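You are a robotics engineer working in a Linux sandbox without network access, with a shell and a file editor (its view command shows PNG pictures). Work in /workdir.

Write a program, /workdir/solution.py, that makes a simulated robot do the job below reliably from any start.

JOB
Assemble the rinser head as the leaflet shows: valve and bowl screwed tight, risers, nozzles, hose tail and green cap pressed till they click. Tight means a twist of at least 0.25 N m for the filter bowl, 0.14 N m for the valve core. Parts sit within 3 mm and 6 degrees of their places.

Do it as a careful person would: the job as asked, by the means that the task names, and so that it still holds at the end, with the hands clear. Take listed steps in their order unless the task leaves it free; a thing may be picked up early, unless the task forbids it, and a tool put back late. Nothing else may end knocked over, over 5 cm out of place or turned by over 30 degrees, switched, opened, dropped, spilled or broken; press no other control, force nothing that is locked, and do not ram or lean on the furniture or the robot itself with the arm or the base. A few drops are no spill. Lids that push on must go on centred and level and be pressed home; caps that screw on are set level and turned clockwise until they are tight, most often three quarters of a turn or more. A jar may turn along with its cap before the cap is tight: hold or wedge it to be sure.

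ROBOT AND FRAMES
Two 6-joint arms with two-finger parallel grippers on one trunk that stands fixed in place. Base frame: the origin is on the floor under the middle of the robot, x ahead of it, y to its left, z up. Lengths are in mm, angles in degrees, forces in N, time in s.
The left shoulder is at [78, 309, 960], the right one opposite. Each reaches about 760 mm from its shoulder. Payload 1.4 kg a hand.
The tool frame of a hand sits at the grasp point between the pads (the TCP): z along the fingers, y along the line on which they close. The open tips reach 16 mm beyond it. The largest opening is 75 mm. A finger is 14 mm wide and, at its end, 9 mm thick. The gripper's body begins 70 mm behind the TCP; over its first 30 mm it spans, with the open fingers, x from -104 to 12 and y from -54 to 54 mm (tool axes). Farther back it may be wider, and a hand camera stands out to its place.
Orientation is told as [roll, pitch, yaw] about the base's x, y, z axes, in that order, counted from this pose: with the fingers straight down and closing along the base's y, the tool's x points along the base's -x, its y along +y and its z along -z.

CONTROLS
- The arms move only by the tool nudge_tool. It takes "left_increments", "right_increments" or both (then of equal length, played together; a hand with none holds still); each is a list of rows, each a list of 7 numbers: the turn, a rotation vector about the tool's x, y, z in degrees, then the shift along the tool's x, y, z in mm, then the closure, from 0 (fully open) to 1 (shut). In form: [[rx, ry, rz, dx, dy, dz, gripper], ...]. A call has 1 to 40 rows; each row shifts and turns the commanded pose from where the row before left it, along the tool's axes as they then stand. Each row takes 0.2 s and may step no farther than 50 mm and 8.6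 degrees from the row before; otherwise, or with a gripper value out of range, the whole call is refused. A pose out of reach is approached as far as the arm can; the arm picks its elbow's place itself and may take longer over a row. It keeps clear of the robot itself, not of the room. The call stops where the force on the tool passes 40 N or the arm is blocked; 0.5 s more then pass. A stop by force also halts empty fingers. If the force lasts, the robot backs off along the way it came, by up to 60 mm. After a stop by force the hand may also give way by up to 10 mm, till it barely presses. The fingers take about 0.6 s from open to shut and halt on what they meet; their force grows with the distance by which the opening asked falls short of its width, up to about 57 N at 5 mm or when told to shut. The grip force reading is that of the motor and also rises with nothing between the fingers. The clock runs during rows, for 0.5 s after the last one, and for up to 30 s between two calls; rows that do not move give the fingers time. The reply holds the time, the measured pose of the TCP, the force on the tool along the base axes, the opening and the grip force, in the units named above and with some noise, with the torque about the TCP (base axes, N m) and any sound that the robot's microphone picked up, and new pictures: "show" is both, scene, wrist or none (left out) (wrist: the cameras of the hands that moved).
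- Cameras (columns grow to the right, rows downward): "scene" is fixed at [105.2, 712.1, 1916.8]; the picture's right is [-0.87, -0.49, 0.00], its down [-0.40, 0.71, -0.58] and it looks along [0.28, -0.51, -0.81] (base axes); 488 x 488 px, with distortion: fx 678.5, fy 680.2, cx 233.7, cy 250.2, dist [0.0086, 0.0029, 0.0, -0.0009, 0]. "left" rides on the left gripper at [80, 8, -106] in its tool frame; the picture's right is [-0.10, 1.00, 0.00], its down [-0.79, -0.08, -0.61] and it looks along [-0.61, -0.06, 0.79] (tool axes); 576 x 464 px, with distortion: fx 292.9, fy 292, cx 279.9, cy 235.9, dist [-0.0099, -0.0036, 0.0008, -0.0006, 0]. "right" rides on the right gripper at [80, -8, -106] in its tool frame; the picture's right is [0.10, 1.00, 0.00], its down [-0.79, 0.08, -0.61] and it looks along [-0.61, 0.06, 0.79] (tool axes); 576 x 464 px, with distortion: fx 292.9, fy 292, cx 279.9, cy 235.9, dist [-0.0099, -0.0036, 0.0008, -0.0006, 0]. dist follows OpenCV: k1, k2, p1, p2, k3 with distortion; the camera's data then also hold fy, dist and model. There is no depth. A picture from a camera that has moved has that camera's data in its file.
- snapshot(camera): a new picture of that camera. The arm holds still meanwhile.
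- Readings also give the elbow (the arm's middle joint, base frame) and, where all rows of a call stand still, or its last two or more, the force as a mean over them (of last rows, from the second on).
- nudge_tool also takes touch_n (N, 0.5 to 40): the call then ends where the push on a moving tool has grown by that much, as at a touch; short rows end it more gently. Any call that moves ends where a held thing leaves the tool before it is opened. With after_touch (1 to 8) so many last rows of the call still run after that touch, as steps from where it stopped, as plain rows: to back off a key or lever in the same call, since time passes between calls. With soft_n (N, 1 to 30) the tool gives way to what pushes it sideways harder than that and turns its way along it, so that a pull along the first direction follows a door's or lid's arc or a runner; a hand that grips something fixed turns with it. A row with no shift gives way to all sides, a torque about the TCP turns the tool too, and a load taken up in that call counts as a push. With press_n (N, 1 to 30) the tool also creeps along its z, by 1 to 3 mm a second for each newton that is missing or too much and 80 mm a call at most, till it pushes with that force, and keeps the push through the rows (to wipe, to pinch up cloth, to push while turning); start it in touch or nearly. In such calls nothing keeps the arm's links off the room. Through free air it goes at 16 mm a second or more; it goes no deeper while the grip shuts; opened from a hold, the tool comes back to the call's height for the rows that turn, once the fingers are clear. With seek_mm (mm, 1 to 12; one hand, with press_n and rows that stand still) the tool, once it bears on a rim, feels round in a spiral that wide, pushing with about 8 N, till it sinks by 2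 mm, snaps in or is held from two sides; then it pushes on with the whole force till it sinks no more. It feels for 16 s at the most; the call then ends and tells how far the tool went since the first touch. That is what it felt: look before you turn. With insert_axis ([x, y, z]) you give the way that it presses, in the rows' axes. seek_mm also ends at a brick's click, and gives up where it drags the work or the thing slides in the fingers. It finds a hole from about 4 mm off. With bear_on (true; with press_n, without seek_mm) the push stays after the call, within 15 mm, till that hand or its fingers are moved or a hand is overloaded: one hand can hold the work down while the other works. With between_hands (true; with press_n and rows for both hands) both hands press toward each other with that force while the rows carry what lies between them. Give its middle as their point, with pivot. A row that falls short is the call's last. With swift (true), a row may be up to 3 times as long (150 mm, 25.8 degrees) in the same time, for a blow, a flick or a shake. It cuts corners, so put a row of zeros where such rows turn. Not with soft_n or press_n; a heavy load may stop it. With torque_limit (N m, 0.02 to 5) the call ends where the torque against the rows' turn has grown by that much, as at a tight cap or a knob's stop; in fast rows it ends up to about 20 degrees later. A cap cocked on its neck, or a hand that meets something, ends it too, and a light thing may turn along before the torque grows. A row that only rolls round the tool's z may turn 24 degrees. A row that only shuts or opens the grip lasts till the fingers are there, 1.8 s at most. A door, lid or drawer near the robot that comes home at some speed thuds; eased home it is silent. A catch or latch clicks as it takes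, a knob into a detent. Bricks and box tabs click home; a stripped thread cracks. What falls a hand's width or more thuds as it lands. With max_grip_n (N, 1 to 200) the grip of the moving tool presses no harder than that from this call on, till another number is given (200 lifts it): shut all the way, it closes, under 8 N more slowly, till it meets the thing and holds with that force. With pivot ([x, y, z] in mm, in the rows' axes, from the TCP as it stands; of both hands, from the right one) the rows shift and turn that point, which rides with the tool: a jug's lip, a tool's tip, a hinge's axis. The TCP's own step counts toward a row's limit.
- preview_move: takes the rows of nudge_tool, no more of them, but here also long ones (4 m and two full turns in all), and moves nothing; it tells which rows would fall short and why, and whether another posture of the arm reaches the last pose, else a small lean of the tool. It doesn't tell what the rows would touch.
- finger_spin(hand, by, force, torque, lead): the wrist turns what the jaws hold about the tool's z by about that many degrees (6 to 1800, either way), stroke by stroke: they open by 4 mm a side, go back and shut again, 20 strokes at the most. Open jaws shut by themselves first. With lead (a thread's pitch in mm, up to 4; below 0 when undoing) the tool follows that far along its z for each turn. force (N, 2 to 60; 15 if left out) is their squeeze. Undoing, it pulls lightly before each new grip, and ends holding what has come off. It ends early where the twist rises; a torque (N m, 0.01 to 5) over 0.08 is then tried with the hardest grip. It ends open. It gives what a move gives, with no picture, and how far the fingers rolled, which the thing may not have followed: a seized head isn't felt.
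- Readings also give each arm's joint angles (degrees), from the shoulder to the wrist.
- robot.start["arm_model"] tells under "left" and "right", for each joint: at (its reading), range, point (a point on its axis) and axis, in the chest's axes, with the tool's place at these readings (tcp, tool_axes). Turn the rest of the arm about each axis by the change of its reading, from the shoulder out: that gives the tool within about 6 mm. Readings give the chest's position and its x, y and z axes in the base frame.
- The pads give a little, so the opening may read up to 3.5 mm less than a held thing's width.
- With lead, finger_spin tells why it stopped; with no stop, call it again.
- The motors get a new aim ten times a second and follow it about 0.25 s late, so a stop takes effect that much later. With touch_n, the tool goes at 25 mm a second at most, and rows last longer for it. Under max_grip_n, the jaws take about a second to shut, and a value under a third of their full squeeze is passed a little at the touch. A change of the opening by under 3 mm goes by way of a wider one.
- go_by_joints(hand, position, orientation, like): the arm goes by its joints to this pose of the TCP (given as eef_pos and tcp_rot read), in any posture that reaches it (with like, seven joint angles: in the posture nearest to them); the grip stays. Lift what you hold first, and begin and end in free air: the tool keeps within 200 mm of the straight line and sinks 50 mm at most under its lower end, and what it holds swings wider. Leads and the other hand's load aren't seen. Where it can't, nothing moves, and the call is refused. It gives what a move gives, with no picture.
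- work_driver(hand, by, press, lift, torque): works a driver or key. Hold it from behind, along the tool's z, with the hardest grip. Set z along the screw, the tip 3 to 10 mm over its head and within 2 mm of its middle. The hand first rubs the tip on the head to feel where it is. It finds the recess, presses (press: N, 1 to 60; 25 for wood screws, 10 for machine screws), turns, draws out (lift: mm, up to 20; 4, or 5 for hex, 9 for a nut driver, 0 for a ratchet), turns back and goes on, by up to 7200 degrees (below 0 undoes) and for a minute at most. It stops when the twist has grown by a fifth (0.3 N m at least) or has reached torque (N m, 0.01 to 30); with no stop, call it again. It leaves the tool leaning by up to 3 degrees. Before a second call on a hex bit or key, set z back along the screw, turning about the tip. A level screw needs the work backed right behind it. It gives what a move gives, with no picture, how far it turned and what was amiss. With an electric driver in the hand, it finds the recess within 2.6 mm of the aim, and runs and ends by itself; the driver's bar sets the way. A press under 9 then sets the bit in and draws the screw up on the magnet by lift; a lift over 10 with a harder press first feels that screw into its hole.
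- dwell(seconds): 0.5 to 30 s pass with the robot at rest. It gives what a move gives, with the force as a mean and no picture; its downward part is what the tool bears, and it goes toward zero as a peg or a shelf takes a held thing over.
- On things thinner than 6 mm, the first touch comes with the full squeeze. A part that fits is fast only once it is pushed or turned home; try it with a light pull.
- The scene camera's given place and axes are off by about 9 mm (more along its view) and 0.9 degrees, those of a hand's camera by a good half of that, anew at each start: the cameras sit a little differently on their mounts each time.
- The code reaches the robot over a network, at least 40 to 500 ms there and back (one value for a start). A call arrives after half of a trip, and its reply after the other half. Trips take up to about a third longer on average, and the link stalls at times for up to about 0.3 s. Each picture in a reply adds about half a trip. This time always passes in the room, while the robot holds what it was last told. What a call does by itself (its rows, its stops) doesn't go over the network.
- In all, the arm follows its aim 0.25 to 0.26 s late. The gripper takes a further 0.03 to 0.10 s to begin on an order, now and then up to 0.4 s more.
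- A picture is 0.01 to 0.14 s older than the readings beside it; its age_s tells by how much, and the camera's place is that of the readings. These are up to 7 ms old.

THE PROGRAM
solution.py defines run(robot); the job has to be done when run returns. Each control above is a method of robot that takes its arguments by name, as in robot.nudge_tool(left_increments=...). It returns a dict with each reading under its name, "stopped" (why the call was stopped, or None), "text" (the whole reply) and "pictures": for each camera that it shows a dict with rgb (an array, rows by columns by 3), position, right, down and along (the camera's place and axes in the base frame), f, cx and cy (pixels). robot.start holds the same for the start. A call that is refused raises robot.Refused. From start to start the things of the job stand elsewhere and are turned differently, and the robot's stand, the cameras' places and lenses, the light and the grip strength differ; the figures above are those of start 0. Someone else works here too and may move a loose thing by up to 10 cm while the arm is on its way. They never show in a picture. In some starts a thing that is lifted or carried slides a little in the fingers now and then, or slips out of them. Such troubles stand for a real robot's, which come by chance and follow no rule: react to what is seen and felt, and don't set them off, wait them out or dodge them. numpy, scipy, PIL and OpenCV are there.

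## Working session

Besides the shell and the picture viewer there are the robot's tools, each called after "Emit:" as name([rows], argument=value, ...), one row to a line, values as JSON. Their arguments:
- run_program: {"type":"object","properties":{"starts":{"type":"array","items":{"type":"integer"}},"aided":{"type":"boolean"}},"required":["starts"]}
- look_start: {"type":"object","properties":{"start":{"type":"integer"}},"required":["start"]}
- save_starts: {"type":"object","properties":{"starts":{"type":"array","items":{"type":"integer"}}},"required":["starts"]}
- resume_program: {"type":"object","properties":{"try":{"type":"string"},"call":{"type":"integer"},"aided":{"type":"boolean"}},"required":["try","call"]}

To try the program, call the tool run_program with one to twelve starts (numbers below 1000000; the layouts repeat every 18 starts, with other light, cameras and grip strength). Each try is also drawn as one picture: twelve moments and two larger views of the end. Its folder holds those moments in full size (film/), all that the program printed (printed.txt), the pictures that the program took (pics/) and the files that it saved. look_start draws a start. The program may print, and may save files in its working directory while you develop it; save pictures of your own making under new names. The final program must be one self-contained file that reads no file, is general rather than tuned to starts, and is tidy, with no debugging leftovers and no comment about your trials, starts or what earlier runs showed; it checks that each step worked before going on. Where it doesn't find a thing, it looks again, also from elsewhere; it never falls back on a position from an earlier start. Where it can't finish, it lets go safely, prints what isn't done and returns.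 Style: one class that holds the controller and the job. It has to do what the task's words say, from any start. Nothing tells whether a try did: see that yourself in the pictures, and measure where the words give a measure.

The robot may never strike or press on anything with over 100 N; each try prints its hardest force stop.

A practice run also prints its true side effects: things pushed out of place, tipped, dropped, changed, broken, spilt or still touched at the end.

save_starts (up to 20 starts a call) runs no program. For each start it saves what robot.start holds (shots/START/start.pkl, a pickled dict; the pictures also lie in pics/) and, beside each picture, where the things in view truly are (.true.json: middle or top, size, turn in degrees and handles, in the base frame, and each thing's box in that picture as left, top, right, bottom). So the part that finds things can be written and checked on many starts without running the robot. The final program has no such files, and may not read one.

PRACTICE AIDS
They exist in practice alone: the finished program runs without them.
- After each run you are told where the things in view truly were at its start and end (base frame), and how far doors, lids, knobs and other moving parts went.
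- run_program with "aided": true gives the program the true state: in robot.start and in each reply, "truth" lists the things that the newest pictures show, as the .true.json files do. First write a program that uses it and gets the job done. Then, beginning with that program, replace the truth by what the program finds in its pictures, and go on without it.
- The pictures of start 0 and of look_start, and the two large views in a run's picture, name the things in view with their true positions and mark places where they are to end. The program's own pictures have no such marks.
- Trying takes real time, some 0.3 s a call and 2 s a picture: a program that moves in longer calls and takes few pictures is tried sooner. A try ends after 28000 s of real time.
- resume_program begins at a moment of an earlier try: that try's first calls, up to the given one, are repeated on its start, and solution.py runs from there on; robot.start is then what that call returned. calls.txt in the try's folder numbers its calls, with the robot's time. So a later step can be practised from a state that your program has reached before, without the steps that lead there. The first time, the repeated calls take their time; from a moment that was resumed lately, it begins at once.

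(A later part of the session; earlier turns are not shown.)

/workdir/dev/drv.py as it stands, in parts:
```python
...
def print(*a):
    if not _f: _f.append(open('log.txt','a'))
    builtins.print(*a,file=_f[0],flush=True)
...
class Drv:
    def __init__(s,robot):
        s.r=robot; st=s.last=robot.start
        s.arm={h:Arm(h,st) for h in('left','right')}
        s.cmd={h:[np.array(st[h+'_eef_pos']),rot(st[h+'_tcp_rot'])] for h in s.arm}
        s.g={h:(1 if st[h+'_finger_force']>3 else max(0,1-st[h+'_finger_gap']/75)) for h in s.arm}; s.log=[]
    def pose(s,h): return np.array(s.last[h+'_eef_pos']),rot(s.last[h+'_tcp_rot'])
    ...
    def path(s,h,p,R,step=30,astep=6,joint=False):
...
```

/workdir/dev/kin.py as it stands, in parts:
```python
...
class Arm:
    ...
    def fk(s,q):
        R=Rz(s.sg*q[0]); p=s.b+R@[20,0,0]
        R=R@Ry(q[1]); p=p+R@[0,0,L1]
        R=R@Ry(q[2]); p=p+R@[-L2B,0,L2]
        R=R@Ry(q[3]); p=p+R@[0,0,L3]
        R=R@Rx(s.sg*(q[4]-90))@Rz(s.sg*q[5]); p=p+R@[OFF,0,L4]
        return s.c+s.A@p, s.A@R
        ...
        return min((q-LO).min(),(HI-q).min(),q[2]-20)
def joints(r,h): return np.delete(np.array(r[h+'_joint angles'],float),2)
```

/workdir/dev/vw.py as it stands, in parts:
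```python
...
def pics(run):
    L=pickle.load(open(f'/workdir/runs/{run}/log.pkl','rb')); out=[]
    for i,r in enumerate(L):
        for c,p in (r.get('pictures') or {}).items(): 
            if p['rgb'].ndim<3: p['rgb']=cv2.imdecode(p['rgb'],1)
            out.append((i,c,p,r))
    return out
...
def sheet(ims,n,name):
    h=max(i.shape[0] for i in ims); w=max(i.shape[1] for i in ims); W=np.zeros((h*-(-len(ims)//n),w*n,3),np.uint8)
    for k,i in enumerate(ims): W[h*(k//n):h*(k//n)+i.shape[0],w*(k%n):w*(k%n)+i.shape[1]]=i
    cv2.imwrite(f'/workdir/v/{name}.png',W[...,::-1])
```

View /workdir/v/a.png

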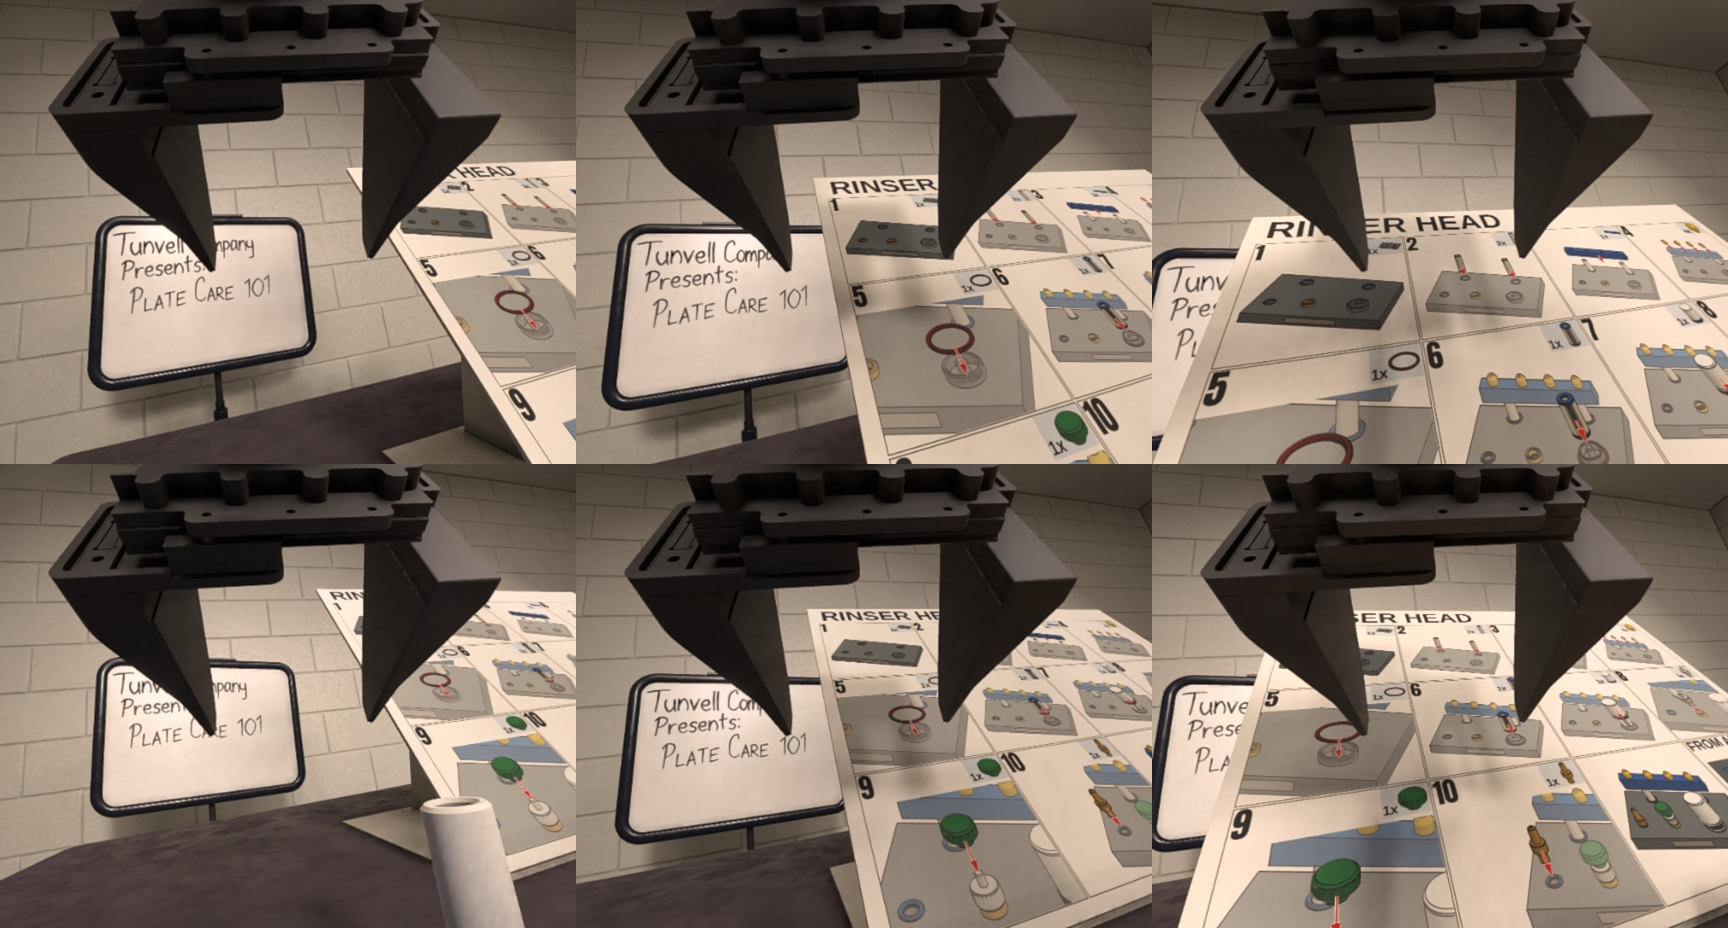

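```bash
cd /workdir/dev; python3 - <<'E'
from vw import *
ims=[]
for run in('006_start0','007_start13','007_start16'):
    P=[p for i,c,p,r in pics(run) if r.get('tag')=='survey']
    ims+=[P[k]['rgb'][::-1,::-1] for k in (3,5,13)]
sheet(ims,3,'a')
E
```

```text
(no output)
```

View /workdir/v/a.png

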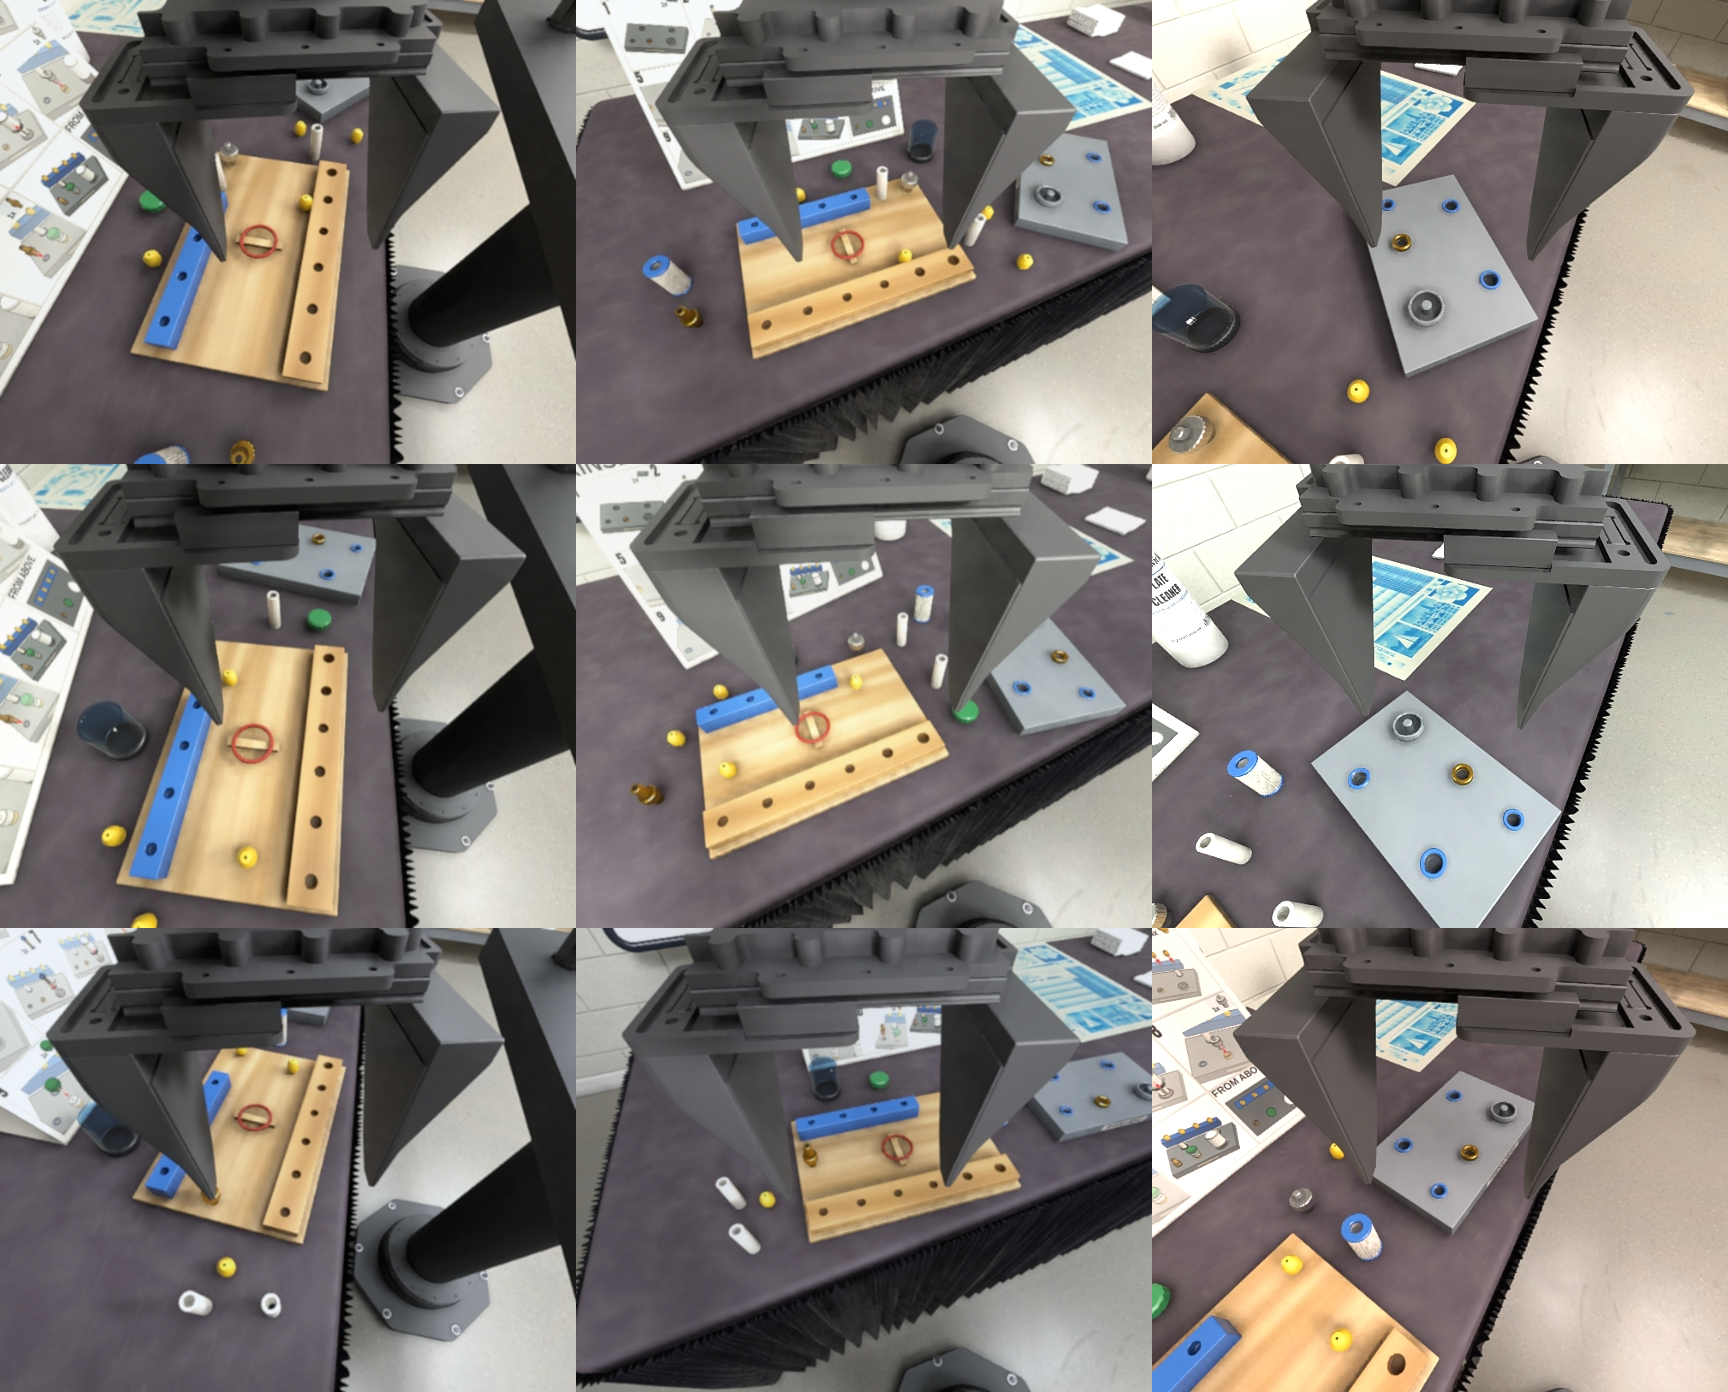

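```bash
mkdir -p /workdir/src; cd /workdir/src; cat > a_geometry.py <<'E'
import itertools
from types import SimpleNamespace as Record

import cv2
import numpy as np
from scipy.optimize import least_squares
from scipy.spatial.transform import Rotation

# ---------------------------------------------------------------- frames (4 x 4, mm and degrees)

X, Y, Z = np.eye(3)
HANDS = ("left", "right")
FINGERS_DOWN = np.diag([-1.0, 1.0, -1.0])
inv = np.linalg.inv
norm = np.linalg.norm


def unit(v):
    v = np.asarray(v, float)
    return v / np.maximum(norm(v, axis=-1, keepdims=True), 1e-9)


def frame(place=(0, 0, 0), axes=np.eye(3)):
    pose = np.eye(4)
    pose[:3, :3], pose[:3, 3] = axes, place
    return pose


def turn(vector):
    return frame(axes=cv2.Rodrigues(np.radians(np.array(vector, float)))[0])


def shift(x=0.0, y=0.0, z=0.0):
    return frame((x, y, z))


def twist(step):
    """The frame shifted by step[:3] and turned by the rotation vector step[3:]."""
    return frame(step[:3]) @ turn(step[3:])


def untwist(pose):
    return np.r_[pose[:3, 3], Rotation.from_matrix(pose[:3, :3]).as_rotvec(degrees=True)]


def planar(x, y, z, yaw):
    return shift(x, y, z) @ turn(Z * yaw)


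def apply(pose, points):
    return np.asarray(points, float) @ pose[:3, :3].T + pose[:3, 3]


def heading(v):
    return np.degrees(np.arctan2(v[1], v[0]))


def angle_between(a, b):
    return np.degrees(np.arccos(np.clip(unit(a) @ unit(b), -1, 1)))


def ring(count):
    a = np.arange(count) * 2 * np.pi / count
    return np.c_[np.cos(a), np.sin(a), np.zeros(count)]


# ---------------------------------------------------------------- the arms

SIDE = {"left": -1, "right": 1}
SHOULDER = {hand: np.array([60.0, -300.0 * SIDE[hand], 960.0]) for hand in HANDS}
UPPER_ARM, FOREARM, ELBOW_STEP, WRIST_LINK, SHOULDER_STEP = 264.0, 245.0, 60.0, 74.0, 20.0
WRIST_TO_TCP = np.array([44.4, 0.0, 166.2])
JOINT_LOW = np.array([-148.0, -88, 20, -88, 2, -118])
JOINT_HIGH = np.array([173.0, 118, 175, 88, 178, 118])
JOINT_LAG = np.array([0.25, 0.75, 0.55, 0.37, 0.43, 0.4])


def forward(hand, q):
    side = SIDE[hand]
    pitch = np.radians(np.cumsum(q[1:4]))
    sin, cos = np.sin(pitch), np.cos(pitch)
    out = SHOULDER_STEP + UPPER_ARM * sin[0] + FOREARM * sin[1] - ELBOW_STEP * cos[1] + WRIST_LINK * sin[2]
    up = UPPER_ARM * cos[0] + FOREARM * cos[1] + ELBOW_STEP * sin[1] + WRIST_LINK * cos[2]
    wrist = planar(*SHOULDER[hand], side * q[0]) @ shift(out, 0, up) @ turn(Y * sum(q[1:4]))
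    return wrist @ turn(X * side * (q[4] - 90)) @ turn(Z * side * q[5]) @ frame(WRIST_TO_TCP)


def inverse(hand, pose):
    """Joint angles for one pose or a stack of poses; NaN where out of reach."""
    side, axes = SIDE[hand], pose[..., :3, :3]
    wrist = pose[..., :3, 3] - SHOULDER[hand] - axes @ WRIST_TO_TCP
    swing = np.arctan2(wrist[..., 1], wrist[..., 0])
    sin, cos = np.sin(swing)[..., None], np.cos(swing)[..., None]
    ahead = cos * axes[..., 0, :] + sin * axes[..., 1, :]
    aside = cos * axes[..., 1, :] - sin * axes[..., 0, :]
    pitch = np.arctan2(ahead[..., 2], axes[..., 2, 2]) % (2 * np.pi)
    out = np.hypot(wrist[..., 0], wrist[..., 1]) - SHOULDER_STEP - WRIST_LINK * np.sin(pitch)
    up = wrist[..., 2] - WRIST_LINK * np.cos(pitch)
    lower = np.hypot(FOREARM, ELBOW_STEP)
    stretch = (out ** 2 + up ** 2 - UPPER_ARM ** 2 - lower ** 2) / (2 * UPPER_ARM * lower)
    bend = np.arccos(np.where(np.abs(stretch) <= 1, stretch, np.nan))
    shoulder = np.arctan2(out, up) - np.arctan2(lower * np.sin(bend), UPPER_ARM + lower * np.cos(bend))
    elbow = bend + np.arctan2(ELBOW_STEP, FOREARM)
    yaw = np.pi / 2 - side * np.arcsin(np.clip(aside[..., 2], -1, 1))
    roll = side * np.arctan2(aside[..., 0], aside[..., 1])
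    return np.degrees(np.stack([side * swing, shoulder, elbow, pitch - shoulder - elbow, yaw, roll], -1))


def joint_margin(q):
    return np.nan_to_num(np.minimum(q - JOINT_LOW, JOINT_HIGH - q).min(-1), nan=-99.0)


def tool_pose(place, azimuth, lean=0.0, roll=0.0):
    """The fingers point down, their tips leaning toward the azimuth; the camera is behind them at roll 0."""
    return planar(*place, azimuth) @ turn(-Y * lean) @ frame(axes=FINGERS_DOWN) @ turn(Z * roll)


E
cat > /tmp/t.py <<'E'
import sys; sys.path[:0]=['/workdir/src','/workdir/dev']
from a_geometry import *
import kin,pickle,time
st=pickle.load(open('/workdir/shots/3/start.pkl','rb'))
rng=np.random.default_rng(0)
for h in HANDS:
    a=kin.Arm(h,st)
    for i in range(3):
        q=rng.uniform([-40,0,30,0,50,-100],[40,60,110,80,130,100]); p,R=a.fk(q); T=forward(h,q)
        print(np.abs(T[:3,3]-p).max().round(2),np.abs(T[:3,:3]-R).max().round(4),np.abs(inverse(h,T)-q).max().round(6))
t=time.time()
for i in range(1000): forward(h,q)
print(time.time()-t)
for s in range(18):
    st=pickle.load(open(f'/workdir/shots/{s}/start.pkl','rb')); print(st['chest position'],np.round(np.degrees(st['chest axes'][0][1]),3),end=' ')
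print(st['pictures']['left']['right'],st['pictures']['left']['position'],st['arm_model']['left'])
E
python3 /tmp/t.py
```

```text
0.05 0.0002 0.0
0.03 0.0002 0.0
0.07 0.0002 0.0
0.19 0.0002 0.0
0.16 0.0002 0.0
0.14 0.0002 0.0
0.370769739151001
[0.1, -0.0, 960.0] -0.011 [-0.0, -0.3, 960.1] -0.011 [0.1, 0.1, 960.2] 0.0 [-0.1, 0.1, 960.0] -0.011 [0.1, -0.1, 960.1] -0.011 [0.0, -0.1, 960.0] -0.011 [-0.1, -0.1, 959.9] -0.011 [0.0, 0.0, 959.9] -0.011 [0.1, -0.1, 959.9] -0.011 [0.0, -0.1, 960.0] -0.011 [0.1, -0.0, 960.1] -0.011 [0.0, 0.0, 960.1] 0.0 [-0.1, -0.1, 960.0] -0.011 [0.1, -0.1, 960.1] -0.011 [-0.1, 0.1, 960.0] -0.011 [-0.0, 0.0, 960.0] -0.011 [-0.3, 0.0, 960.0] -0.011 [0.1, 0.0, 959.9] -0.011 [0.1026 0.9947 0.004 ] [ 264.   200.9 1071.7] {'at': [18.16, 15.9, 0.0, 89.65, 74.16, 90.34, 17.89], 'range': [[-148.0, 173.0], [-88.0, 118.0], [0.0, 0.0], [2.0, 175.0], [-88.0, 88.0], [2.0, 178.0], [-118.0, 118.0]], 'point': [[60.0, 300.0, -40.9], [79.0, 293.7, 0.0], [79.0, 293.7, 0.0], [147.7, 271.2, 253.9], [387.3, 192.6, 246.0], [425.2, 180.2, 172.2], [387.9, 192.7, 136.7]], 'axis': [[0.0, 0.0, -1.0], [0.3117, 0.9502, 0.0], [0.0, 0.0, 0.0], [0.3117, 0.9502, 0.0], [0.3117, 0.9502, 0.0], [0.9502, -0.3117, 0.0051], [-0.0067, -0.0041, 1.0]], 'slides': [False, False, False, False, False, False, False], 'tcp': [344.8, 193.4, 5.4], 'tool_axes': [[-1.0, 0.0047, -0.0066], [0.0047, 1.0, 0.0041], [0.0067, 0.0041, -1.0]]}
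```

```bash
cd /workdir/src; cat > b_shapes.py <<'E'
# ---------------------------------------------------------------- the shapes of things

TABLE = 740.0
BENCH = np.array([[335.0, -480.0], [700.0, 520.0]])  # the stretch of table that the arms work on


def block(colour, size, at):
    """A box whose underside has its middle at the given point."""
    half = np.array(size) / 2
    return Record(colour=colour, half=half, middle=at + half * Z, radii=None)


def drum(colour, low, high, radii, bore=0.0, at=(0.0, 0.0)):
    """An upright cylinder or cone, with a bore; with no height it is only a mark on a face."""
    radii = np.ones(2) * radii
    half = np.array([radii.max(), radii.max(), (high - low) / 2])
    return Record(colour=colour, half=half, middle=np.r_[at, (low + high) / 2], radii=radii, bore=bore)


RISER_PORTS = ((-60.0, 46.0), (60.0, 46.0))
HOSE_PORT, VALVE_BOSS, NECK = (-90.0, -35.0), (-22.0, -35.0), (68.0, -35.0)
BAR_HOLES = (-75.0, -25.0, 25.0, 75.0)

SHAPES = {
    "manifold": [block("grey", (239, 149, 30), (0, 0, 0)),
                 *(drum("blue", 30, 32.5, 12, 8.5, port) for port in RISER_PORTS),
                 drum("blue", 30, 32.5, 10, 6.3, HOSE_PORT), drum("brass", 30, 37, 12, 7.7, VALVE_BOSS),
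                 drum("steel", 30, 40, 18.3, 15.3, NECK), drum("steel", 30, 43, 5.3, 0, NECK)],
    "board": [block("wood", (300, 210, 9), (0, 0, 0)), block("wood", (290, 36, 17), (0, -82, 9)),
              block("wood", (10, 56, 8), (0, 0, 9)),
              *(drum("dark", 26, 26, 6.5, 0, (x, -82)) for x in range(-125, 126, 50))],
    "bar": [block("blue", (196, 26, 26), (0, 0, 0)), *(drum("dark", 26, 26, 5, 0, (x, 0)) for x in BAR_HOLES)],
    "riser": [drum("white", 0, 60, 8, 5)],
    "nozzle": [drum("yellow", 0, 7, 4.5), drum("yellow", 7, 19, 9), drum("yellow", 19, 25, (9, 4.5))],
    "seal": [drum("red", 0, 4, 24, 20)],
    "cartridge": [drum("blue", 0, 3, 15, 6), drum("white", 3, 57, 14.5), drum("blue", 57, 60, 15, 6)],
    "bowl": [drum("dark", 0, 14, 24.5, 19), drum("glass", 14, 64, 23)],
    "core": [drum("steel", 0, 13, 7), drum("steel", 13, 27, 12.5), drum("steel", 27, 40, 4)],
    "cap": [drum("green", 0, 11, 8), drum("green", 11, 21, 17)],
    "tail": [drum("brass", 0, 12, 5), drum("brass", 12, 26, 10), drum("brass", 26, 46, 5, 3)],
}
HEIGHT = {kind: max(s.middle[2] + s.half[2] for s in shape) for kind, shape in SHAPES.items()}
RADIUS = {kind: max(s.half[1] for s in shape) for kind, shape in SHAPES.items()}


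def distance_to(shape, points):
    """Signed distance from points, given in the shape's own frame, to its surface."""
    nearest = np.full(points.shape[:-1], np.inf)
    for solid in shape:
        local = points - solid.middle
        if solid.radii is None:
            over = np.abs(local) - solid.half
        elif solid.half[2] > 0:
            out = np.hypot(local[..., 0], local[..., 1])
            wall = out - np.interp(local[..., 2], [-solid.half[2], solid.half[2]], solid.radii)
            if solid.bore:
                wall = np.maximum(wall, solid.bore - out)
            over = np.stack([wall, np.abs(local[..., 2]) - solid.half[2]], -1)
        else:
            continue
        nearest = np.minimum(nearest, norm(np.maximum(over, 0), axis=-1) + np.minimum(over.max(-1), 0))
    return nearest


def edges_of(solid, eye):
    """Yields runs of points on the edges of a solid as seen from the eye, with their tangents."""
    def line(a, b):
        count = int(np.clip(norm(b - a) / 2.5, 2, 24))
        return a + (b - a) * (np.arange(count)[:, None] + 0.5) / count, np.tile(unit(b - a), (count, 1))

    if solid.radii is None:
        for axis, a, b in itertools.product(range(3), (-1, 1), (-1, 1)):
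            if solid.half[axis] > 6:
                ends = [solid.middle + solid.half * np.roll([end, a, b], axis) for end in (-1, 1)]
                yield line(*ends)
        return
    ends = [solid.middle - Z * solid.half[2], solid.middle + Z * solid.half[2]]
    for end, radius in list(zip(ends, solid.radii))[:2 if solid.half[2] else 1]:
        for size in filter(None, (radius, solid.bore)):
            spokes = ring(int(np.clip(2.5 * size, 12, 40)))
            yield end + size * spokes, np.cross(Z, spokes)
    local = eye - solid.middle
    if solid.half[2] > 2:
        slope = (solid.radii[1] - solid.radii[0]) / (2 * solid.half[2])
        grazing = (solid.radii.mean() + slope * local[2]) / max(norm(local[:2]), 1e-6)
        if abs(grazing) < 1:
            for sense in (-1, 1):
                spoke = turn(Z * (heading(local) + sense * np.degrees(np.arccos(grazing))))[:3, 0]
                yield line(ends[0] + spoke * solid.radii[0], ends[1] + spoke * solid.radii[1])


def hidden_by(shape, points, eye, steps=(0.8, 2, 4, 7, 11, 16, 23, 32, 45)):
    rays = points[:, None] + unit(eye - points)[:, None] * np.array(steps)[:, None]
    return distance_to(shape, rays).min(1) < -0.2


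def outline(shape, eye):
    """The visible edges of a shape: points, tangents, the way into their solid, and its colour."""
    runs = [(points, tangents, solid.middle - points, np.full(len(points), COLOUR[solid.colour]))
            for solid in shape for points, tangents in edges_of(solid, eye)]
    fields = [np.concatenate(field) for field in zip(*runs)]
    seen = ~hidden_by(shape, fields[0], eye)
    return [field[seen] for field in fields]


# One finger at no opening, in the tool's frame: its outer edge nearest the camera, its inner edge farthest from it.
FINGER_OUTER = np.array([[6.8, 2.5, 13.9], [7.2, 7.1, -13.5], [8.5, 21.6, -52.0], [5.8, 23.7, -66.2]])
FINGER_INNER = np.array([[4.7, 0.0, 14.5], [-4.4, 0.0, 14.4], [-16.5, -0.2, 0.1], [-45.6, 1.6, -33.2]])


def finger_edges(gap):
    share = np.linspace(0.12, 0.88, 7)[:, None]
    points, tangents = [], []
    for side, corners in itertools.product((1, -1), (FINGER_OUTER, FINGER_INNER)):
        corners = (corners + Y * gap / 2) * [1, side, 1]
        for a, b in zip(corners, corners[1:]):
            points.append(a + (b - a) * share)
            tangents.append(np.tile(unit(b - a), (len(share), 1)))
    for side in (1, -1):
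        points.append([(FINGER_OUTER[0] * [1, 0.5, 1] + Y * gap / 2) * [1, side, 1]] * 2)
        tangents.append([Y] * 2)
    return np.vstack(points), np.vstack(tangents)


E
cat > c_vision.py <<'E'
# ---------------------------------------------------------------- pictures

def project(view, points):
    """Pixels of points given in the camera's frame."""
    depth = np.maximum(points[..., 2], 1.0)
    x, y = points[..., 0] / depth, points[..., 1] / depth
    k1, k2, p1, p2, k3 = view.dist
    r2 = np.minimum(x * x + y * y, 3.0)
    scale = 1 + r2 * (k1 + r2 * (k2 + r2 * k3))
    u = x * scale + 2 * p1 * x * y + p2 * (r2 + 2 * x * x)
    v = y * scale + 2 * p2 * x * y + p1 * (r2 + 2 * y * y)
    return np.stack([u, v], -1) * view.focal + view.centre


def pixels_of(view, points):
    return project(view, apply(inv(view.eye), points))


def sample(image, pixels, how=cv2.INTER_LINEAR):
    """The image's values at an array of pixels; zero outside it."""
    flat = np.clip(pixels.reshape(-1, 2), -9, 9999).astype(np.float32)
    grid = np.resize(flat, (len(flat) // 1024 + 1, min(len(flat) + 1, 1024), 2))
    values = cv2.remap(image, grid, None, how).reshape(-1, *image.shape[2:])
    return values[:len(flat)].reshape(pixels.shape[:-1] + image.shape[2:])


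def clear_of_gripper(view, mount, margin=7):
    """1 where the picture shows the room, 0 where it shows the hand."""
    mask = np.zeros(view.rgb.shape[:2], np.uint8)
    mask[3:-3, 3:-3] = 1
    for side in (1, -1):
        corners = (np.vstack([FINGER_OUTER, FINGER_INNER[::-1]]) + Y * view.gap / 2) * [1, side, 1]
        polygon = np.round(project(view, apply(inv(mount), corners))).astype(np.int32)
        cv2.fillPoly(mask, [polygon], 0)
        cv2.polylines(mask, [polygon], True, 0, 2 * margin)
    mask[int(project(view, apply(inv(mount), FINGER_OUTER[2]))[1]):] = 0
    return mask.astype(np.float32)


def cloth_colour(view):
    """Log colour of the table cloth, which tells the picture's exposure and cast; None if too little shows."""
    xs, ys = (np.arange(low, high, 6.0) for low, high in BENCH.T)
    pixels = pixels_of(view, np.stack(np.meshgrid(xs, ys, TABLE), -1).reshape(-1, 3))
    logs = np.log(sample(view.rgb, pixels[sample(view.clear, pixels) > 0.99]) + 4)
    if len(logs) < 60:
        return None
    logs = logs[logs[:, 1] < logs[:, [0, 2]].mean(1)]
    if len(logs) < 30:
        return None
    centre = np.median(logs[logs.sum(1) <= np.median(logs.sum(1))], 0)
    for _ in range(4):
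        weight = np.exp(-((logs - centre) ** 2).sum(1) / 0.2)
        centre = weight @ logs / weight.sum()
    return centre


def colour_features(rgb, cloth):
    red, green, blue = np.moveaxis(np.log(rgb + 4) - cloth, -1, 0)
    return np.stack([red - green, blue - green, (red + green + blue) / 3], -1).astype(np.float32)


def normals_of(view, pose, points, tangents):
    """Pixels of edge points on a body at that pose in the camera's frame, and the edges' normals there."""
    pixels = project(view, apply(pose, points))
    along = unit(project(view, apply(pose, points + 0.05 * tangents)) - pixels)
    return pixels, along[:, ::-1] * [-1, 1]


def strongest(response, offsets, reach):
    """Offset and height of the best peak in each row, with a liking for near ones."""
    index = np.clip((response / (1 + (offsets / reach) ** 2 / 2)).argmax(1), 1, len(offsets) - 2)
    before, peak, after = (response[np.arange(len(index)), index + k] for k in (-1, 0, 1))
    fraction = np.clip(0.5 * (before - after) / np.minimum(before - 2 * peak + after, -1e-6), -1, 1)
    offset = offsets[index] + fraction * (offsets[1] - offsets[0])
    return offset, peak * (np.abs(offset) < reach)


def contrast_edges(view, pixels, normals, reach):
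    """How far along each normal the picture's sharpest step lies, and a weight from 0 to 1."""
    offsets = np.arange(-reach - 1.5, reach + 1.6, 0.5)
    lines = pixels[:, None] + offsets[:, None] * normals[:, None]
    aside = 0.8 * normals[:, None, ::-1] * [-1, 1]
    colours = sum(sample(view.rgb, lines + k * aside, cv2.INTER_CUBIC) for k in (-1, 0, 1)) / 3
    offset, step = strongest(norm(colours[:, 2:] - colours[:, :-2], axis=-1), offsets[1:-1], reach)
    return offset, np.clip((step - 4) / (0.1 * colours.mean((1, 2)) + 6), 0, 1)


def colour_edges(view, pixels, outward, colours, reach):
    """How far along each normal the expected colour ends, and a weight from 0 to 1."""
    offsets = np.arange(-reach - 4, reach + 4.1)
    share = np.zeros((len(pixels), len(offsets)))
    for colour in np.unique(colours):
        mine = colours == colour
        share[mine] = sample(view.colours[colour], pixels[mine, None] + offsets[:, None] * outward[mine, None])
    total = np.cumsum(share, 1)
    step = (total[:, 2:-4] - total[:, :-6] + share[:, :-6] - total[:, 6:] + total[:, 3:-3]) / 3
    offset, step = strongest(step, offsets[3:-3], reach)
    return offset, np.clip(2 * step - 0.4, 0, 1)


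def fit_shape(shape, views, pose_of, spread, reaches, screens=()):
    """Fits a shape to the edges in the views.

    pose_of(x) is its pose for the parameters x, which lie within about spread of zero. Each reach, in pixels,
    is one round of looking for edges. Screens are other things that may hide it. The result holds the pose,
    the parameters with their information matrix, and how many edge points were looked for and matched.
    """
    x, spread = np.zeros(len(spread)), np.asarray(spread, float)
    information, matched, sought = np.diag(spread ** -2), 0, 0
    for reach in reaches:
        pose, found = pose_of(x), []
        for view in views:
            seen_at = inv(view.eye) @ pose
            points, tangents, inward, colours = outline(shape, inv(seen_at)[:3, 3])
            pixels, normals = normals_of(view, seen_at, points, tangents)
            keep = sample(view.clear, pixels) > 0.99
            for thing in screens:
                local = inv(thing.pose)
                keep[keep] = ~hidden_by(SHAPES[thing.kind], apply(local @ pose, points[keep]),
                                        apply(local, view.eye[:3, 3]), np.arange(2.0, 130, 5))
            if keep.sum() < 4:
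                continue
            points, inward, colours, pixels, normals = (a[keep] for a in (points, inward, colours, pixels, normals))
            if reach > 3:
                inside = project(view, apply(seen_at, points + 0.05 * inward)) - pixels
                normals = normals * -np.sign((inside * normals).sum(1))[:, None]
                offset, weight = colour_edges(view, pixels, normals, colours, reach)
            else:
                offset, weight = contrast_edges(view, pixels, normals, reach)
            found.append((view, inv(view.eye), points, pixels + offset[:, None] * normals, normals, weight))
        if not found:
            break

        def misses(values):
            at = pose_of(values)
            return np.concatenate([((project(view, apply(to_camera @ at, points)) - edges) * normals).sum(1)
                                   for view, to_camera, points, edges, normals, _ in found])

        weights, miss = np.concatenate([f[-1] for f in found]), misses(x)
        slopes = np.stack([misses(x + 0.01 * step) - miss for step in np.eye(len(x))], 1) / 0.01
        change = np.zeros(len(x))
        for scale in (reach, reach / 2, reach / 3, reach / 4, reach / 4):
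            trust = weights / (1 + ((miss + slopes @ change) / scale) ** 2) / max(reach / 2, 0.8) ** 2
            information = slopes.T @ (slopes * trust[:, None]) + np.diag(spread ** -2)
            change = -np.linalg.solve(information, slopes.T @ (trust * miss) + x / spread ** 2)
        x = x + change
        matched, sought = (weights * (np.abs(miss + slopes @ change) < 0.8)).sum(), len(miss)
    return Record(pose=pose_of(x), x=x, information=information, matched=matched, sought=sought)


def fit_mount(views, mount):
    """Where the camera truly sits on the hand, from the edges of the fingers; with its information matrix."""
    gradients = []
    for view in views:
        smooth = cv2.GaussianBlur(np.sqrt(view.rgb).mean(-1), (0, 0), 1.2)
        gradients.append(np.dstack([cv2.Sobel(smooth, cv2.CV_32F, 1, 0), cv2.Sobel(smooth, cv2.CV_32F, 0, 1)]))
    first = views[0]
    points, tangents = finger_edges(np.mean([view.gap for view in views]))
    normals = normals_of(first, inv(mount), points, tangents)[1]
    best = np.zeros(3)
    for step, count in ((1.5, 8), (0.5, 3)):
        tries = best + step * np.array(list(itertools.product(range(-count, count + 1), repeat=3)))
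        pixels = project(first, apply(inv(mount), points) - tries[:, None])
        score = sum(np.minimum(np.abs((sample(g, pixels) * normals).sum(-1)), 1.5).sum(1) for g in gradients)
        best = tries[score.argmax()]
    x, spread = np.r_[best, 0, 0, 0], np.array([4, 4, 4, 0.3, 0.3, 0.3])
    for reach in (3, 2, 2, 1.5):
        pixels = project(first, apply(inv(mount @ twist(x)), points))
        offsets, weights = np.stack([contrast_edges(view, pixels, normals, reach) for view in views], 1)
        edges = pixels + offsets[..., None] * normals
        weights = np.sqrt(weights * (pixels[:, 1] < 330) / len(views))

        def misses(values):
            miss = ((project(first, apply(inv(mount @ twist(values)), points)) - edges) * normals).sum(-1)
            return np.r_[(weights * miss / np.hypot(0.5, miss * 2 / reach)).ravel(), values / spread]

        fit = least_squares(misses, x)
        x = fit.x
    return x, fit.jac.T @ fit.jac


def plan_view(view, colour, height, cell):
    """A colour's share, and where the view tells it, laid out on a level plane over the bench."""
    xs, ys = (np.arange(low - 40, high + 40, cell) for low, high in BENCH.T)
    grid = np.stack(np.meshgrid(xs, ys, height), -1)[:, :, 0]
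    pixels = pixels_of(view, grid)
    clear = sample(view.clear, pixels)
    return grid, sample(view.colours[COLOUR[colour]], pixels) * clear, clear


def search_flat(kind, view, near=None, cell=4.0):
    """The level pose of a large flat thing that suits the view best, and its score."""
    shape = SHAPES[kind]
    top = 2 * shape[0].half[2]
    planes = {}
    for colour in {solid.colour for solid in shape} - {"steel"}:
        grid, share, clear = plan_view(view, colour, TABLE + top, cell)
        planes[colour] = (share - 0.5 * clear if colour == shape[0].colour else share).astype(np.float32)
    half = int(norm(shape[0].half[:2]) / cell) + 3
    span = np.arange(-half, half + 1) * cell
    patch = np.stack(np.meshgrid(span, span, 0.0), -1)[:, :, 0]
    yaws = np.arange(0, 360, 4) if near is None else heading(near[:, 0]) + np.arange(-9, 10, 3)
    allowed = True if near is None else norm(grid[..., :2] - near[:2, 3], axis=-1) < 50
    best = (0.0, None)
    for yaw in yaws:
        local, score = apply(turn(-Z * yaw), patch), 0
        for colour, plane in planes.items():
            if colour == shape[0].colour:
                kernel = (np.abs(local[..., :2]) < shape[0].half[:2]).all(-1)
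            else:
                kernel = sum(3 * np.exp(-norm(local[..., :2] - s.middle[:2], axis=-1) ** 2 / 500)
                             for s in shape if s.colour == colour)
            score = score + cv2.filter2D(plane, -1, kernel.astype(np.float32), borderType=cv2.BORDER_CONSTANT)
        score = score * allowed / (2 * shape[0].half[0] * shape[0].half[1] / cell ** 2)
        if score.max() > best[0]:
            best = (score.max(), planar(*grid.reshape(-1, 3)[score.argmax(), :2], TABLE, yaw))
    return best


E
cat > /workdir/dev/boot.py <<'E'
import sys; sys.path.insert(0,'/workdir/dev')
import pickle,time
for f in('a_geometry','b_shapes','c_vision'):
    if f=='b_shapes': COLOUR={n:i for i,n in enumerate('cloth wood grey blue brass steel dark white yellow red glass green'.split())}
    exec(compile(open(f'/workdir/src/{f}.py').read(),f'/workdir/src/{f}.py','exec'))
import vw
np.set_printoptions(precision=2,suppress=True,linewidth=200)
KIND={'rinser manifold':'manifold','bowl seal':'seal','filter cartridge':'cartridge','spray bar':'bar','filter bowl':'bowl','hose tail':'tail','valve core':'core','valve cap':'cap','riser pipe':'riser','spray nozzle':'nozzle','rinser parts board':'board'}
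def runname(s): return f'00{6 if s<9 else 7}_start{s}'
def tool_reading(r,h): return frame(r[h+'_eef_pos'],Rotation.from_euler('xyz',r[h+'_tcp_rot'],degrees=True).as_matrix()@FINGERS_DOWN)
def mkview(r,h):
    p=r['pictures'][h]; u,_,vt=np.linalg.svd(np.array([p['right'],p['down'],p['along']],float).T)
    v=Record(hand=h,rgb=p['rgb'].astype(np.float32),dist=p['dist'],focal=np.array([p['f'],p['fy']]),centre=np.array([p['cx'],p['cy']]),told=frame(p['position'],u@vt),gap=r[h+'_finger_gap'],tool=tool_reading(r,h),q=np.delete(np.array(r[h+'_joint angles'],float),2),tag=r.get('tag'))
    v.eye=v.told; return v
def load(s):
    P=vw.pics(runname(s)); V=[mkview(r,c) for i,c,p,r in P if c!='scene']
    T={}
    for i,c,p,r in P:
        for t in r.get('truth',[]):
            if t['name'] in KIND and not any(k[0]==KIND[t['name']] and norm(np.subtract(k[1],t['centre']))<8 for k in T): T[KIND[t['name']],tuple(t['centre'])]=t
    return V,[dict(t,kind=k[0]) for k,t in T.items()]
def mean_pose(P):
    u,_,vt=np.linalg.svd(np.mean([p[:3,:3] for p in P],0)); return frame(np.mean([p[:3,3] for p in P],0),u@vt)
def overlay(v,things,z=2,box=None,gain=1):
    im=cv2.resize(np.clip(v.rgb*gain,0,255).astype(np.uint8),None,fx=z,fy=z,interpolation=cv2.INTER_CUBIC)
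    for kind,pose in things:
        pts=outline(SHAPES[kind],(inv(pose)@v.eye)[:3,3])[0]
        for u in pixels_of(v,apply(pose,pts)):
            if np.abs(u).max()<2000: cv2.circle(im,tuple(np.round((u+.5)*z-.5).astype(int)),1 if z<5 else 1,(255,0,255),-1)
    if box is not None:
        c,w=box; u=np.round((pixels_of(v,c)+.5)*z).astype(int); im=cv2.getRectSubPix(im,(w*z,w*z),(float(u[0]),float(u[1])))
    return np.ascontiguousarray(im[::-1,::-1])
E
cat > /tmp/t.py <<'E'
exec(open('/workdir/dev/boot.py').read())
ims=[]
for s in range(18):
    V,T=load(s); out=[]
    for h in HANDS:
        W=[v for v in V if v.hand==h]; m=mean_pose([inv(v.tool)@v.told for v in W])
        t=time.time(); x,H=fit_mount([v for v in W if v.tag=='survey'],m); M=m@twist(x)
        print(s,h[0],untwist(M)[:3],x,np.sqrt(np.diag(inv(H))),round(time.time()-t,1))
        for v in W:
            v.clear=clear_of_gripper(v,M); v.cloth=cloth_colour(v)
        C=np.array([v.cloth for v in W if v.cloth is not None]); print('   ',len(C),len(W),np.exp(C.mean(0)),(C[:,[0,2]]-C[:,[1]]).std(0),C.mean(1).std())
E
python3 /tmp/t.py
```

```text
0 l [  85.03    9.92 -112.7 ] [ 1.55 -1.33 -8.62  0.31  0.06 -0.04] [0.56 0.34 0.21 0.15 0.2  0.1 ] 0.4
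    15 15 [92.18 83.64 87.64] [0. 0.] 0.13397123
0 r [  83.89   -5.58 -107.33] [ 3.3  -2.31 -3.07  0.04 -0.18 -0.14] [0.55 0.32 0.18 0.15 0.2  0.1 ] 0.4
    15 15 [106.47  94.3   97.34] [0. 0.] 0.12172759
1 l [  80.13    8.34 -115.64] [ 1.03  5.08 -7.04 -0.02  0.05 -0.15] [0.53 0.31 0.19 0.14 0.19 0.09] 0.3
    20 20 [ 91.7   88.87 100.21] [0. 0.] 0.13651463
1 r [  72.09   -8.41 -100.92] [-2.12  2.67  8.81  0.08  0.06 -0.32] [0.53 0.25 0.17 0.13 0.21 0.09] 0.5
    12 12 [92.37 87.81 97.09] [0. 0.] 0.11699179
2 l [  80.4     5.71 -105.51] [-1.65 -1.4   0.45  0.36  0.11  0.12] [0.52 0.28 0.17 0.13 0.2  0.09] 0.4
    20 20 [93.66 82.58 85.79] [0.01 0.  ] 0.10397955
2 r [  81.82   -3.51 -105.27] [ 4.04 -1.77 -0.04  0.15  0.02  0.17] [0.53 0.3  0.18 0.15 0.2  0.1 ] 0.4
    11 11 [107.77  95.89 100.53] [0. 0.] 0.13389552
3 l [  77.79    7.06 -106.28] [-1.14  1.36  1.82  0.3   0.07 -0.1 ] [0.53 0.28 0.18 0.13 0.2  0.1 ] 0.3
    14 14 [113.65 103.62 110.84] [0. 0.] 0.10408574
3 r [  76.91   -4.38 -102.42] [ 2.67 -0.46  4.28  0.34  0.07 -0.13] [0.51 0.28 0.17 0.13 0.2  0.09] 0.3
    16 16 [83.87 77.33 83.21] [0. 0.] 0.13327545
4 l [  80.06   12.68 -111.56] [ 4.24  2.16 -4.33 -0.31 -0.14 -0.18] [0.6  0.43 0.21 0.22 0.22 0.11] 0.5
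    14 14 [90.27 84.22 94.25] [0. 0.] 0.11375608
4 r [  76.66  -11.59 -102.79] [-3.88 -0.68  3.6  -0.22 -0.06 -0.13] [0.51 0.28 0.18 0.14 0.2  0.09] 0.3
    17 17 [91.56 86.31 95.06] [0. 0.] 0.09985637
5 l [  78.23    4.51 -103.01] [-3.52 -0.82  4.07 -0.18 -0.04 -0.03] [0.53 0.29 0.18 0.14 0.21 0.1 ] 0.4
    17 17 [88.29 84.33 90.4 ] [0. 0.] 0.12235837
5 r [  77.25   -3.73 -108.47] [ 3.73  3.07 -0.62  0.2   0.05  0.05] [0.54 0.3  0.17 0.15 0.21 0.09] 0.4
    13 13 [97.15 88.42 92.22] [0. 0.] 0.101410486
6 l [  82.99    2.47 -104.5 ] [-6.11 -3.74 -0.27  0.04 -0.1   0.11] [0.54 0.3  0.18 0.14 0.2  0.1 ] 0.3
    14 14 [84.41 77.22 83.67] [0. 0.] 0.11965386
6 r [  84.29   -9.87 -108.57] [-1.03 -2.49 -4.98  0.23 -0.02  0.18] [0.57 0.33 0.19 0.15 0.21 0.1 ] 0.3
    17 17 [93.23 82.02 87.33] [0. 0.] 0.07592161
7 l [  89.45    7.96 -115.86] [ -0.46  -2.49 -15.12   0.13  -0.11  -0.46] [0.57 0.34 0.2  0.15 0.2  0.1 ] 0.5
    12 12 [77.06 72.21 76.89] [0. 0.] 0.049155086
7 r [  79.42   -7.6  -105.72] [0.37 0.24 1.01 0.27 0.07 0.29] [0.54 0.3  0.18 0.15 0.2  0.1 ] 0.5
    18 18 [89.19 81.22 83.99] [0. 0.] 0.08473229
8 l [  78.92    8.79 -104.8 ] [ 0.76 -1.36  1.43  0.12  0.17 -0.33] [0.54 0.29 0.18 0.14 0.21 0.1 ] 0.4
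    13 13 [91.47 80.38 83.32] [0. 0.] 0.09723342
8 r [  80.07   -4.17 -101.58] [ 4.46 -2.74  3.72  0.23  0.17  0.15] [0.51 0.29 0.16 0.14 0.2  0.09] 0.3
    18 18 [101.49  94.81 102.07] [0. 0.] 0.1330759
9 l [  77.41   12.27 -107.85] [4.52 2.29 0.55 0.34 0.22 0.13] [0.52 0.29 0.18 0.14 0.2  0.09] 0.4
    32 32 [93.99 84.   86.88] [0. 0.] 0.11129253
9 r [  78.54   -8.64 -106.04] [-1.62  0.25  0.39 -0.27 -0.08 -0.19] [0.53 0.29 0.18 0.14 0.2  0.09] 0.4
    12 12 [94.01 85.95 90.9 ] [0.01 0.  ] 0.10695067
10 l [  79.59    5.92 -110.2 ] [-1.31  1.7  -2.97 -0.01 -0.17 -0.03] [0.52 0.29 0.17 0.13 0.19 0.09] 0.3
    26 26 [90.68 74.97 75.2 ] [0.01 0.  ] 0.11568155
10 r [  75.68   -4.18 -102.89] [3.12 1.76 5.94 0.05 0.26 0.66] [0.54 0.32 0.16 0.15 0.21 0.09] 0.4
    18 18 [88.52 83.27 90.72] [0.01 0.  ] 0.17773888
11 l [  78.27    5.61 -102.63] [-2.26 -1.89  3.72  0.17  0.06  0.44] [0.5  0.26 0.17 0.13 0.19 0.1 ] 0.3
    24 24 [85.42 78.99 87.06] [0.01 0.  ] 0.09320267
11 r [  78.83   -5.69 -110.18] [ 2.62  3.43 -2.33 -0.03  0.23  0.15] [0.5  0.28 0.17 0.13 0.19 0.09] 0.3
    20 20 [79.18 72.   77.24] [0. 0.] 0.0855025
12 l [  84.46    5.99 -108.69] [-1.97 -2.37 -4.31  0.2  -0.24 -0.11] [0.57 0.36 0.18 0.16 0.21 0.1 ] 0.3
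    28 28 [82.01 74.53 79.99] [0.01 0.01] 0.103320375
12 r [  82.22   -6.32 -106.7 ] [ 1.22 -1.75 -1.84  0.04 -0.1   0.01] [0.57 0.32 0.21 0.16 0.21 0.11] 0.3
    16 16 [96.62 86.53 91.81] [0.   0.01] 0.07084116
13 l [  80.64   10.28 -104.6 ] [ 2.84 -2.44  0.81  0.29  0.02 -0.02] [0.58 0.33 0.19 0.16 0.22 0.11] 0.5
    26 26 [104.1   96.06 100.68] [0. 0.] 0.12482428
13 r [  82.69  -10.62 -110.52] [-2.97  0.21 -5.11  0.05  0.12  0.04] [0.54 0.31 0.19 0.14 0.2  0.1 ] 0.3
    18 18 [95.04 88.45 92.75] [0. 0.] 0.12472923
14 l [  71.64    6.41 -104.72] [-0.19  4.97  6.36  0.   -0.07 -0.29] [0.47 0.24 0.15 0.12 0.19 0.08] 0.3
    24 24 [97.   85.98 90.49] [0. 0.] 0.096068524
14 r [  79.87   -3.53 -106.4 ] [ 3.91  0.41  0.26 -0.29  0.11  0.42] [0.53 0.29 0.18 0.14 0.2  0.1 ] 0.3
    20 20 [95.95 86.38 92.26] [0.01 0.  ] 0.09881681
15 l [ 79.29   7.49 -98.22] [-0.77 -4.92  6.92  0.19  0.02  0.05] [0.53 0.29 0.17 0.15 0.21 0.1 ] 0.4
    30 30 [97.84 87.28 87.51] [0. 0.] 0.08489515
15 r [  77.59  -15.94 -110.46] [-8.04  3.1  -3.09  0.05 -0.28  0.01] [0.54 0.31 0.2  0.15 0.21 0.09] 0.4
    14 14 [99.64 87.49 88.09] [0. 0.] 0.091391586
16 l [  79.22    5.81 -109.14] [-1.55  1.49 -1.94 -0.15  0.07  0.05] [0.55 0.32 0.19 0.15 0.2  0.1 ] 0.3
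    20 20 [90.89 84.88 93.3 ] [0.01 0.01] 0.07743909
16 r [  79.24   -7.24 -108.22] [ 0.58  1.94 -0.77 -0.1  -0.17 -0.45] [0.5  0.29 0.18 0.13 0.19 0.09] 0.3
    24 24 [100.79  86.34  89.29] [0.01 0.01] 0.09091496
17 l [  74.83    9.29 -104.89] [ 2.12  2.74  4.42 -0.06  0.33  0.15] [0.55 0.29 0.17 0.14 0.22 0.09] 0.4
    28 28 [91.14 84.81 90.5 ] [0. 0.] 0.0792297
17 r [  79.74  -10.83 -108.25] [-3.59  0.84 -1.83  0.12 -0.07  0.16] [0.54 0.3  0.19 0.14 0.2  0.1 ] 0.3
    16 16 [95.89 86.42 90.52] [0. 0.] 0.091997705
```

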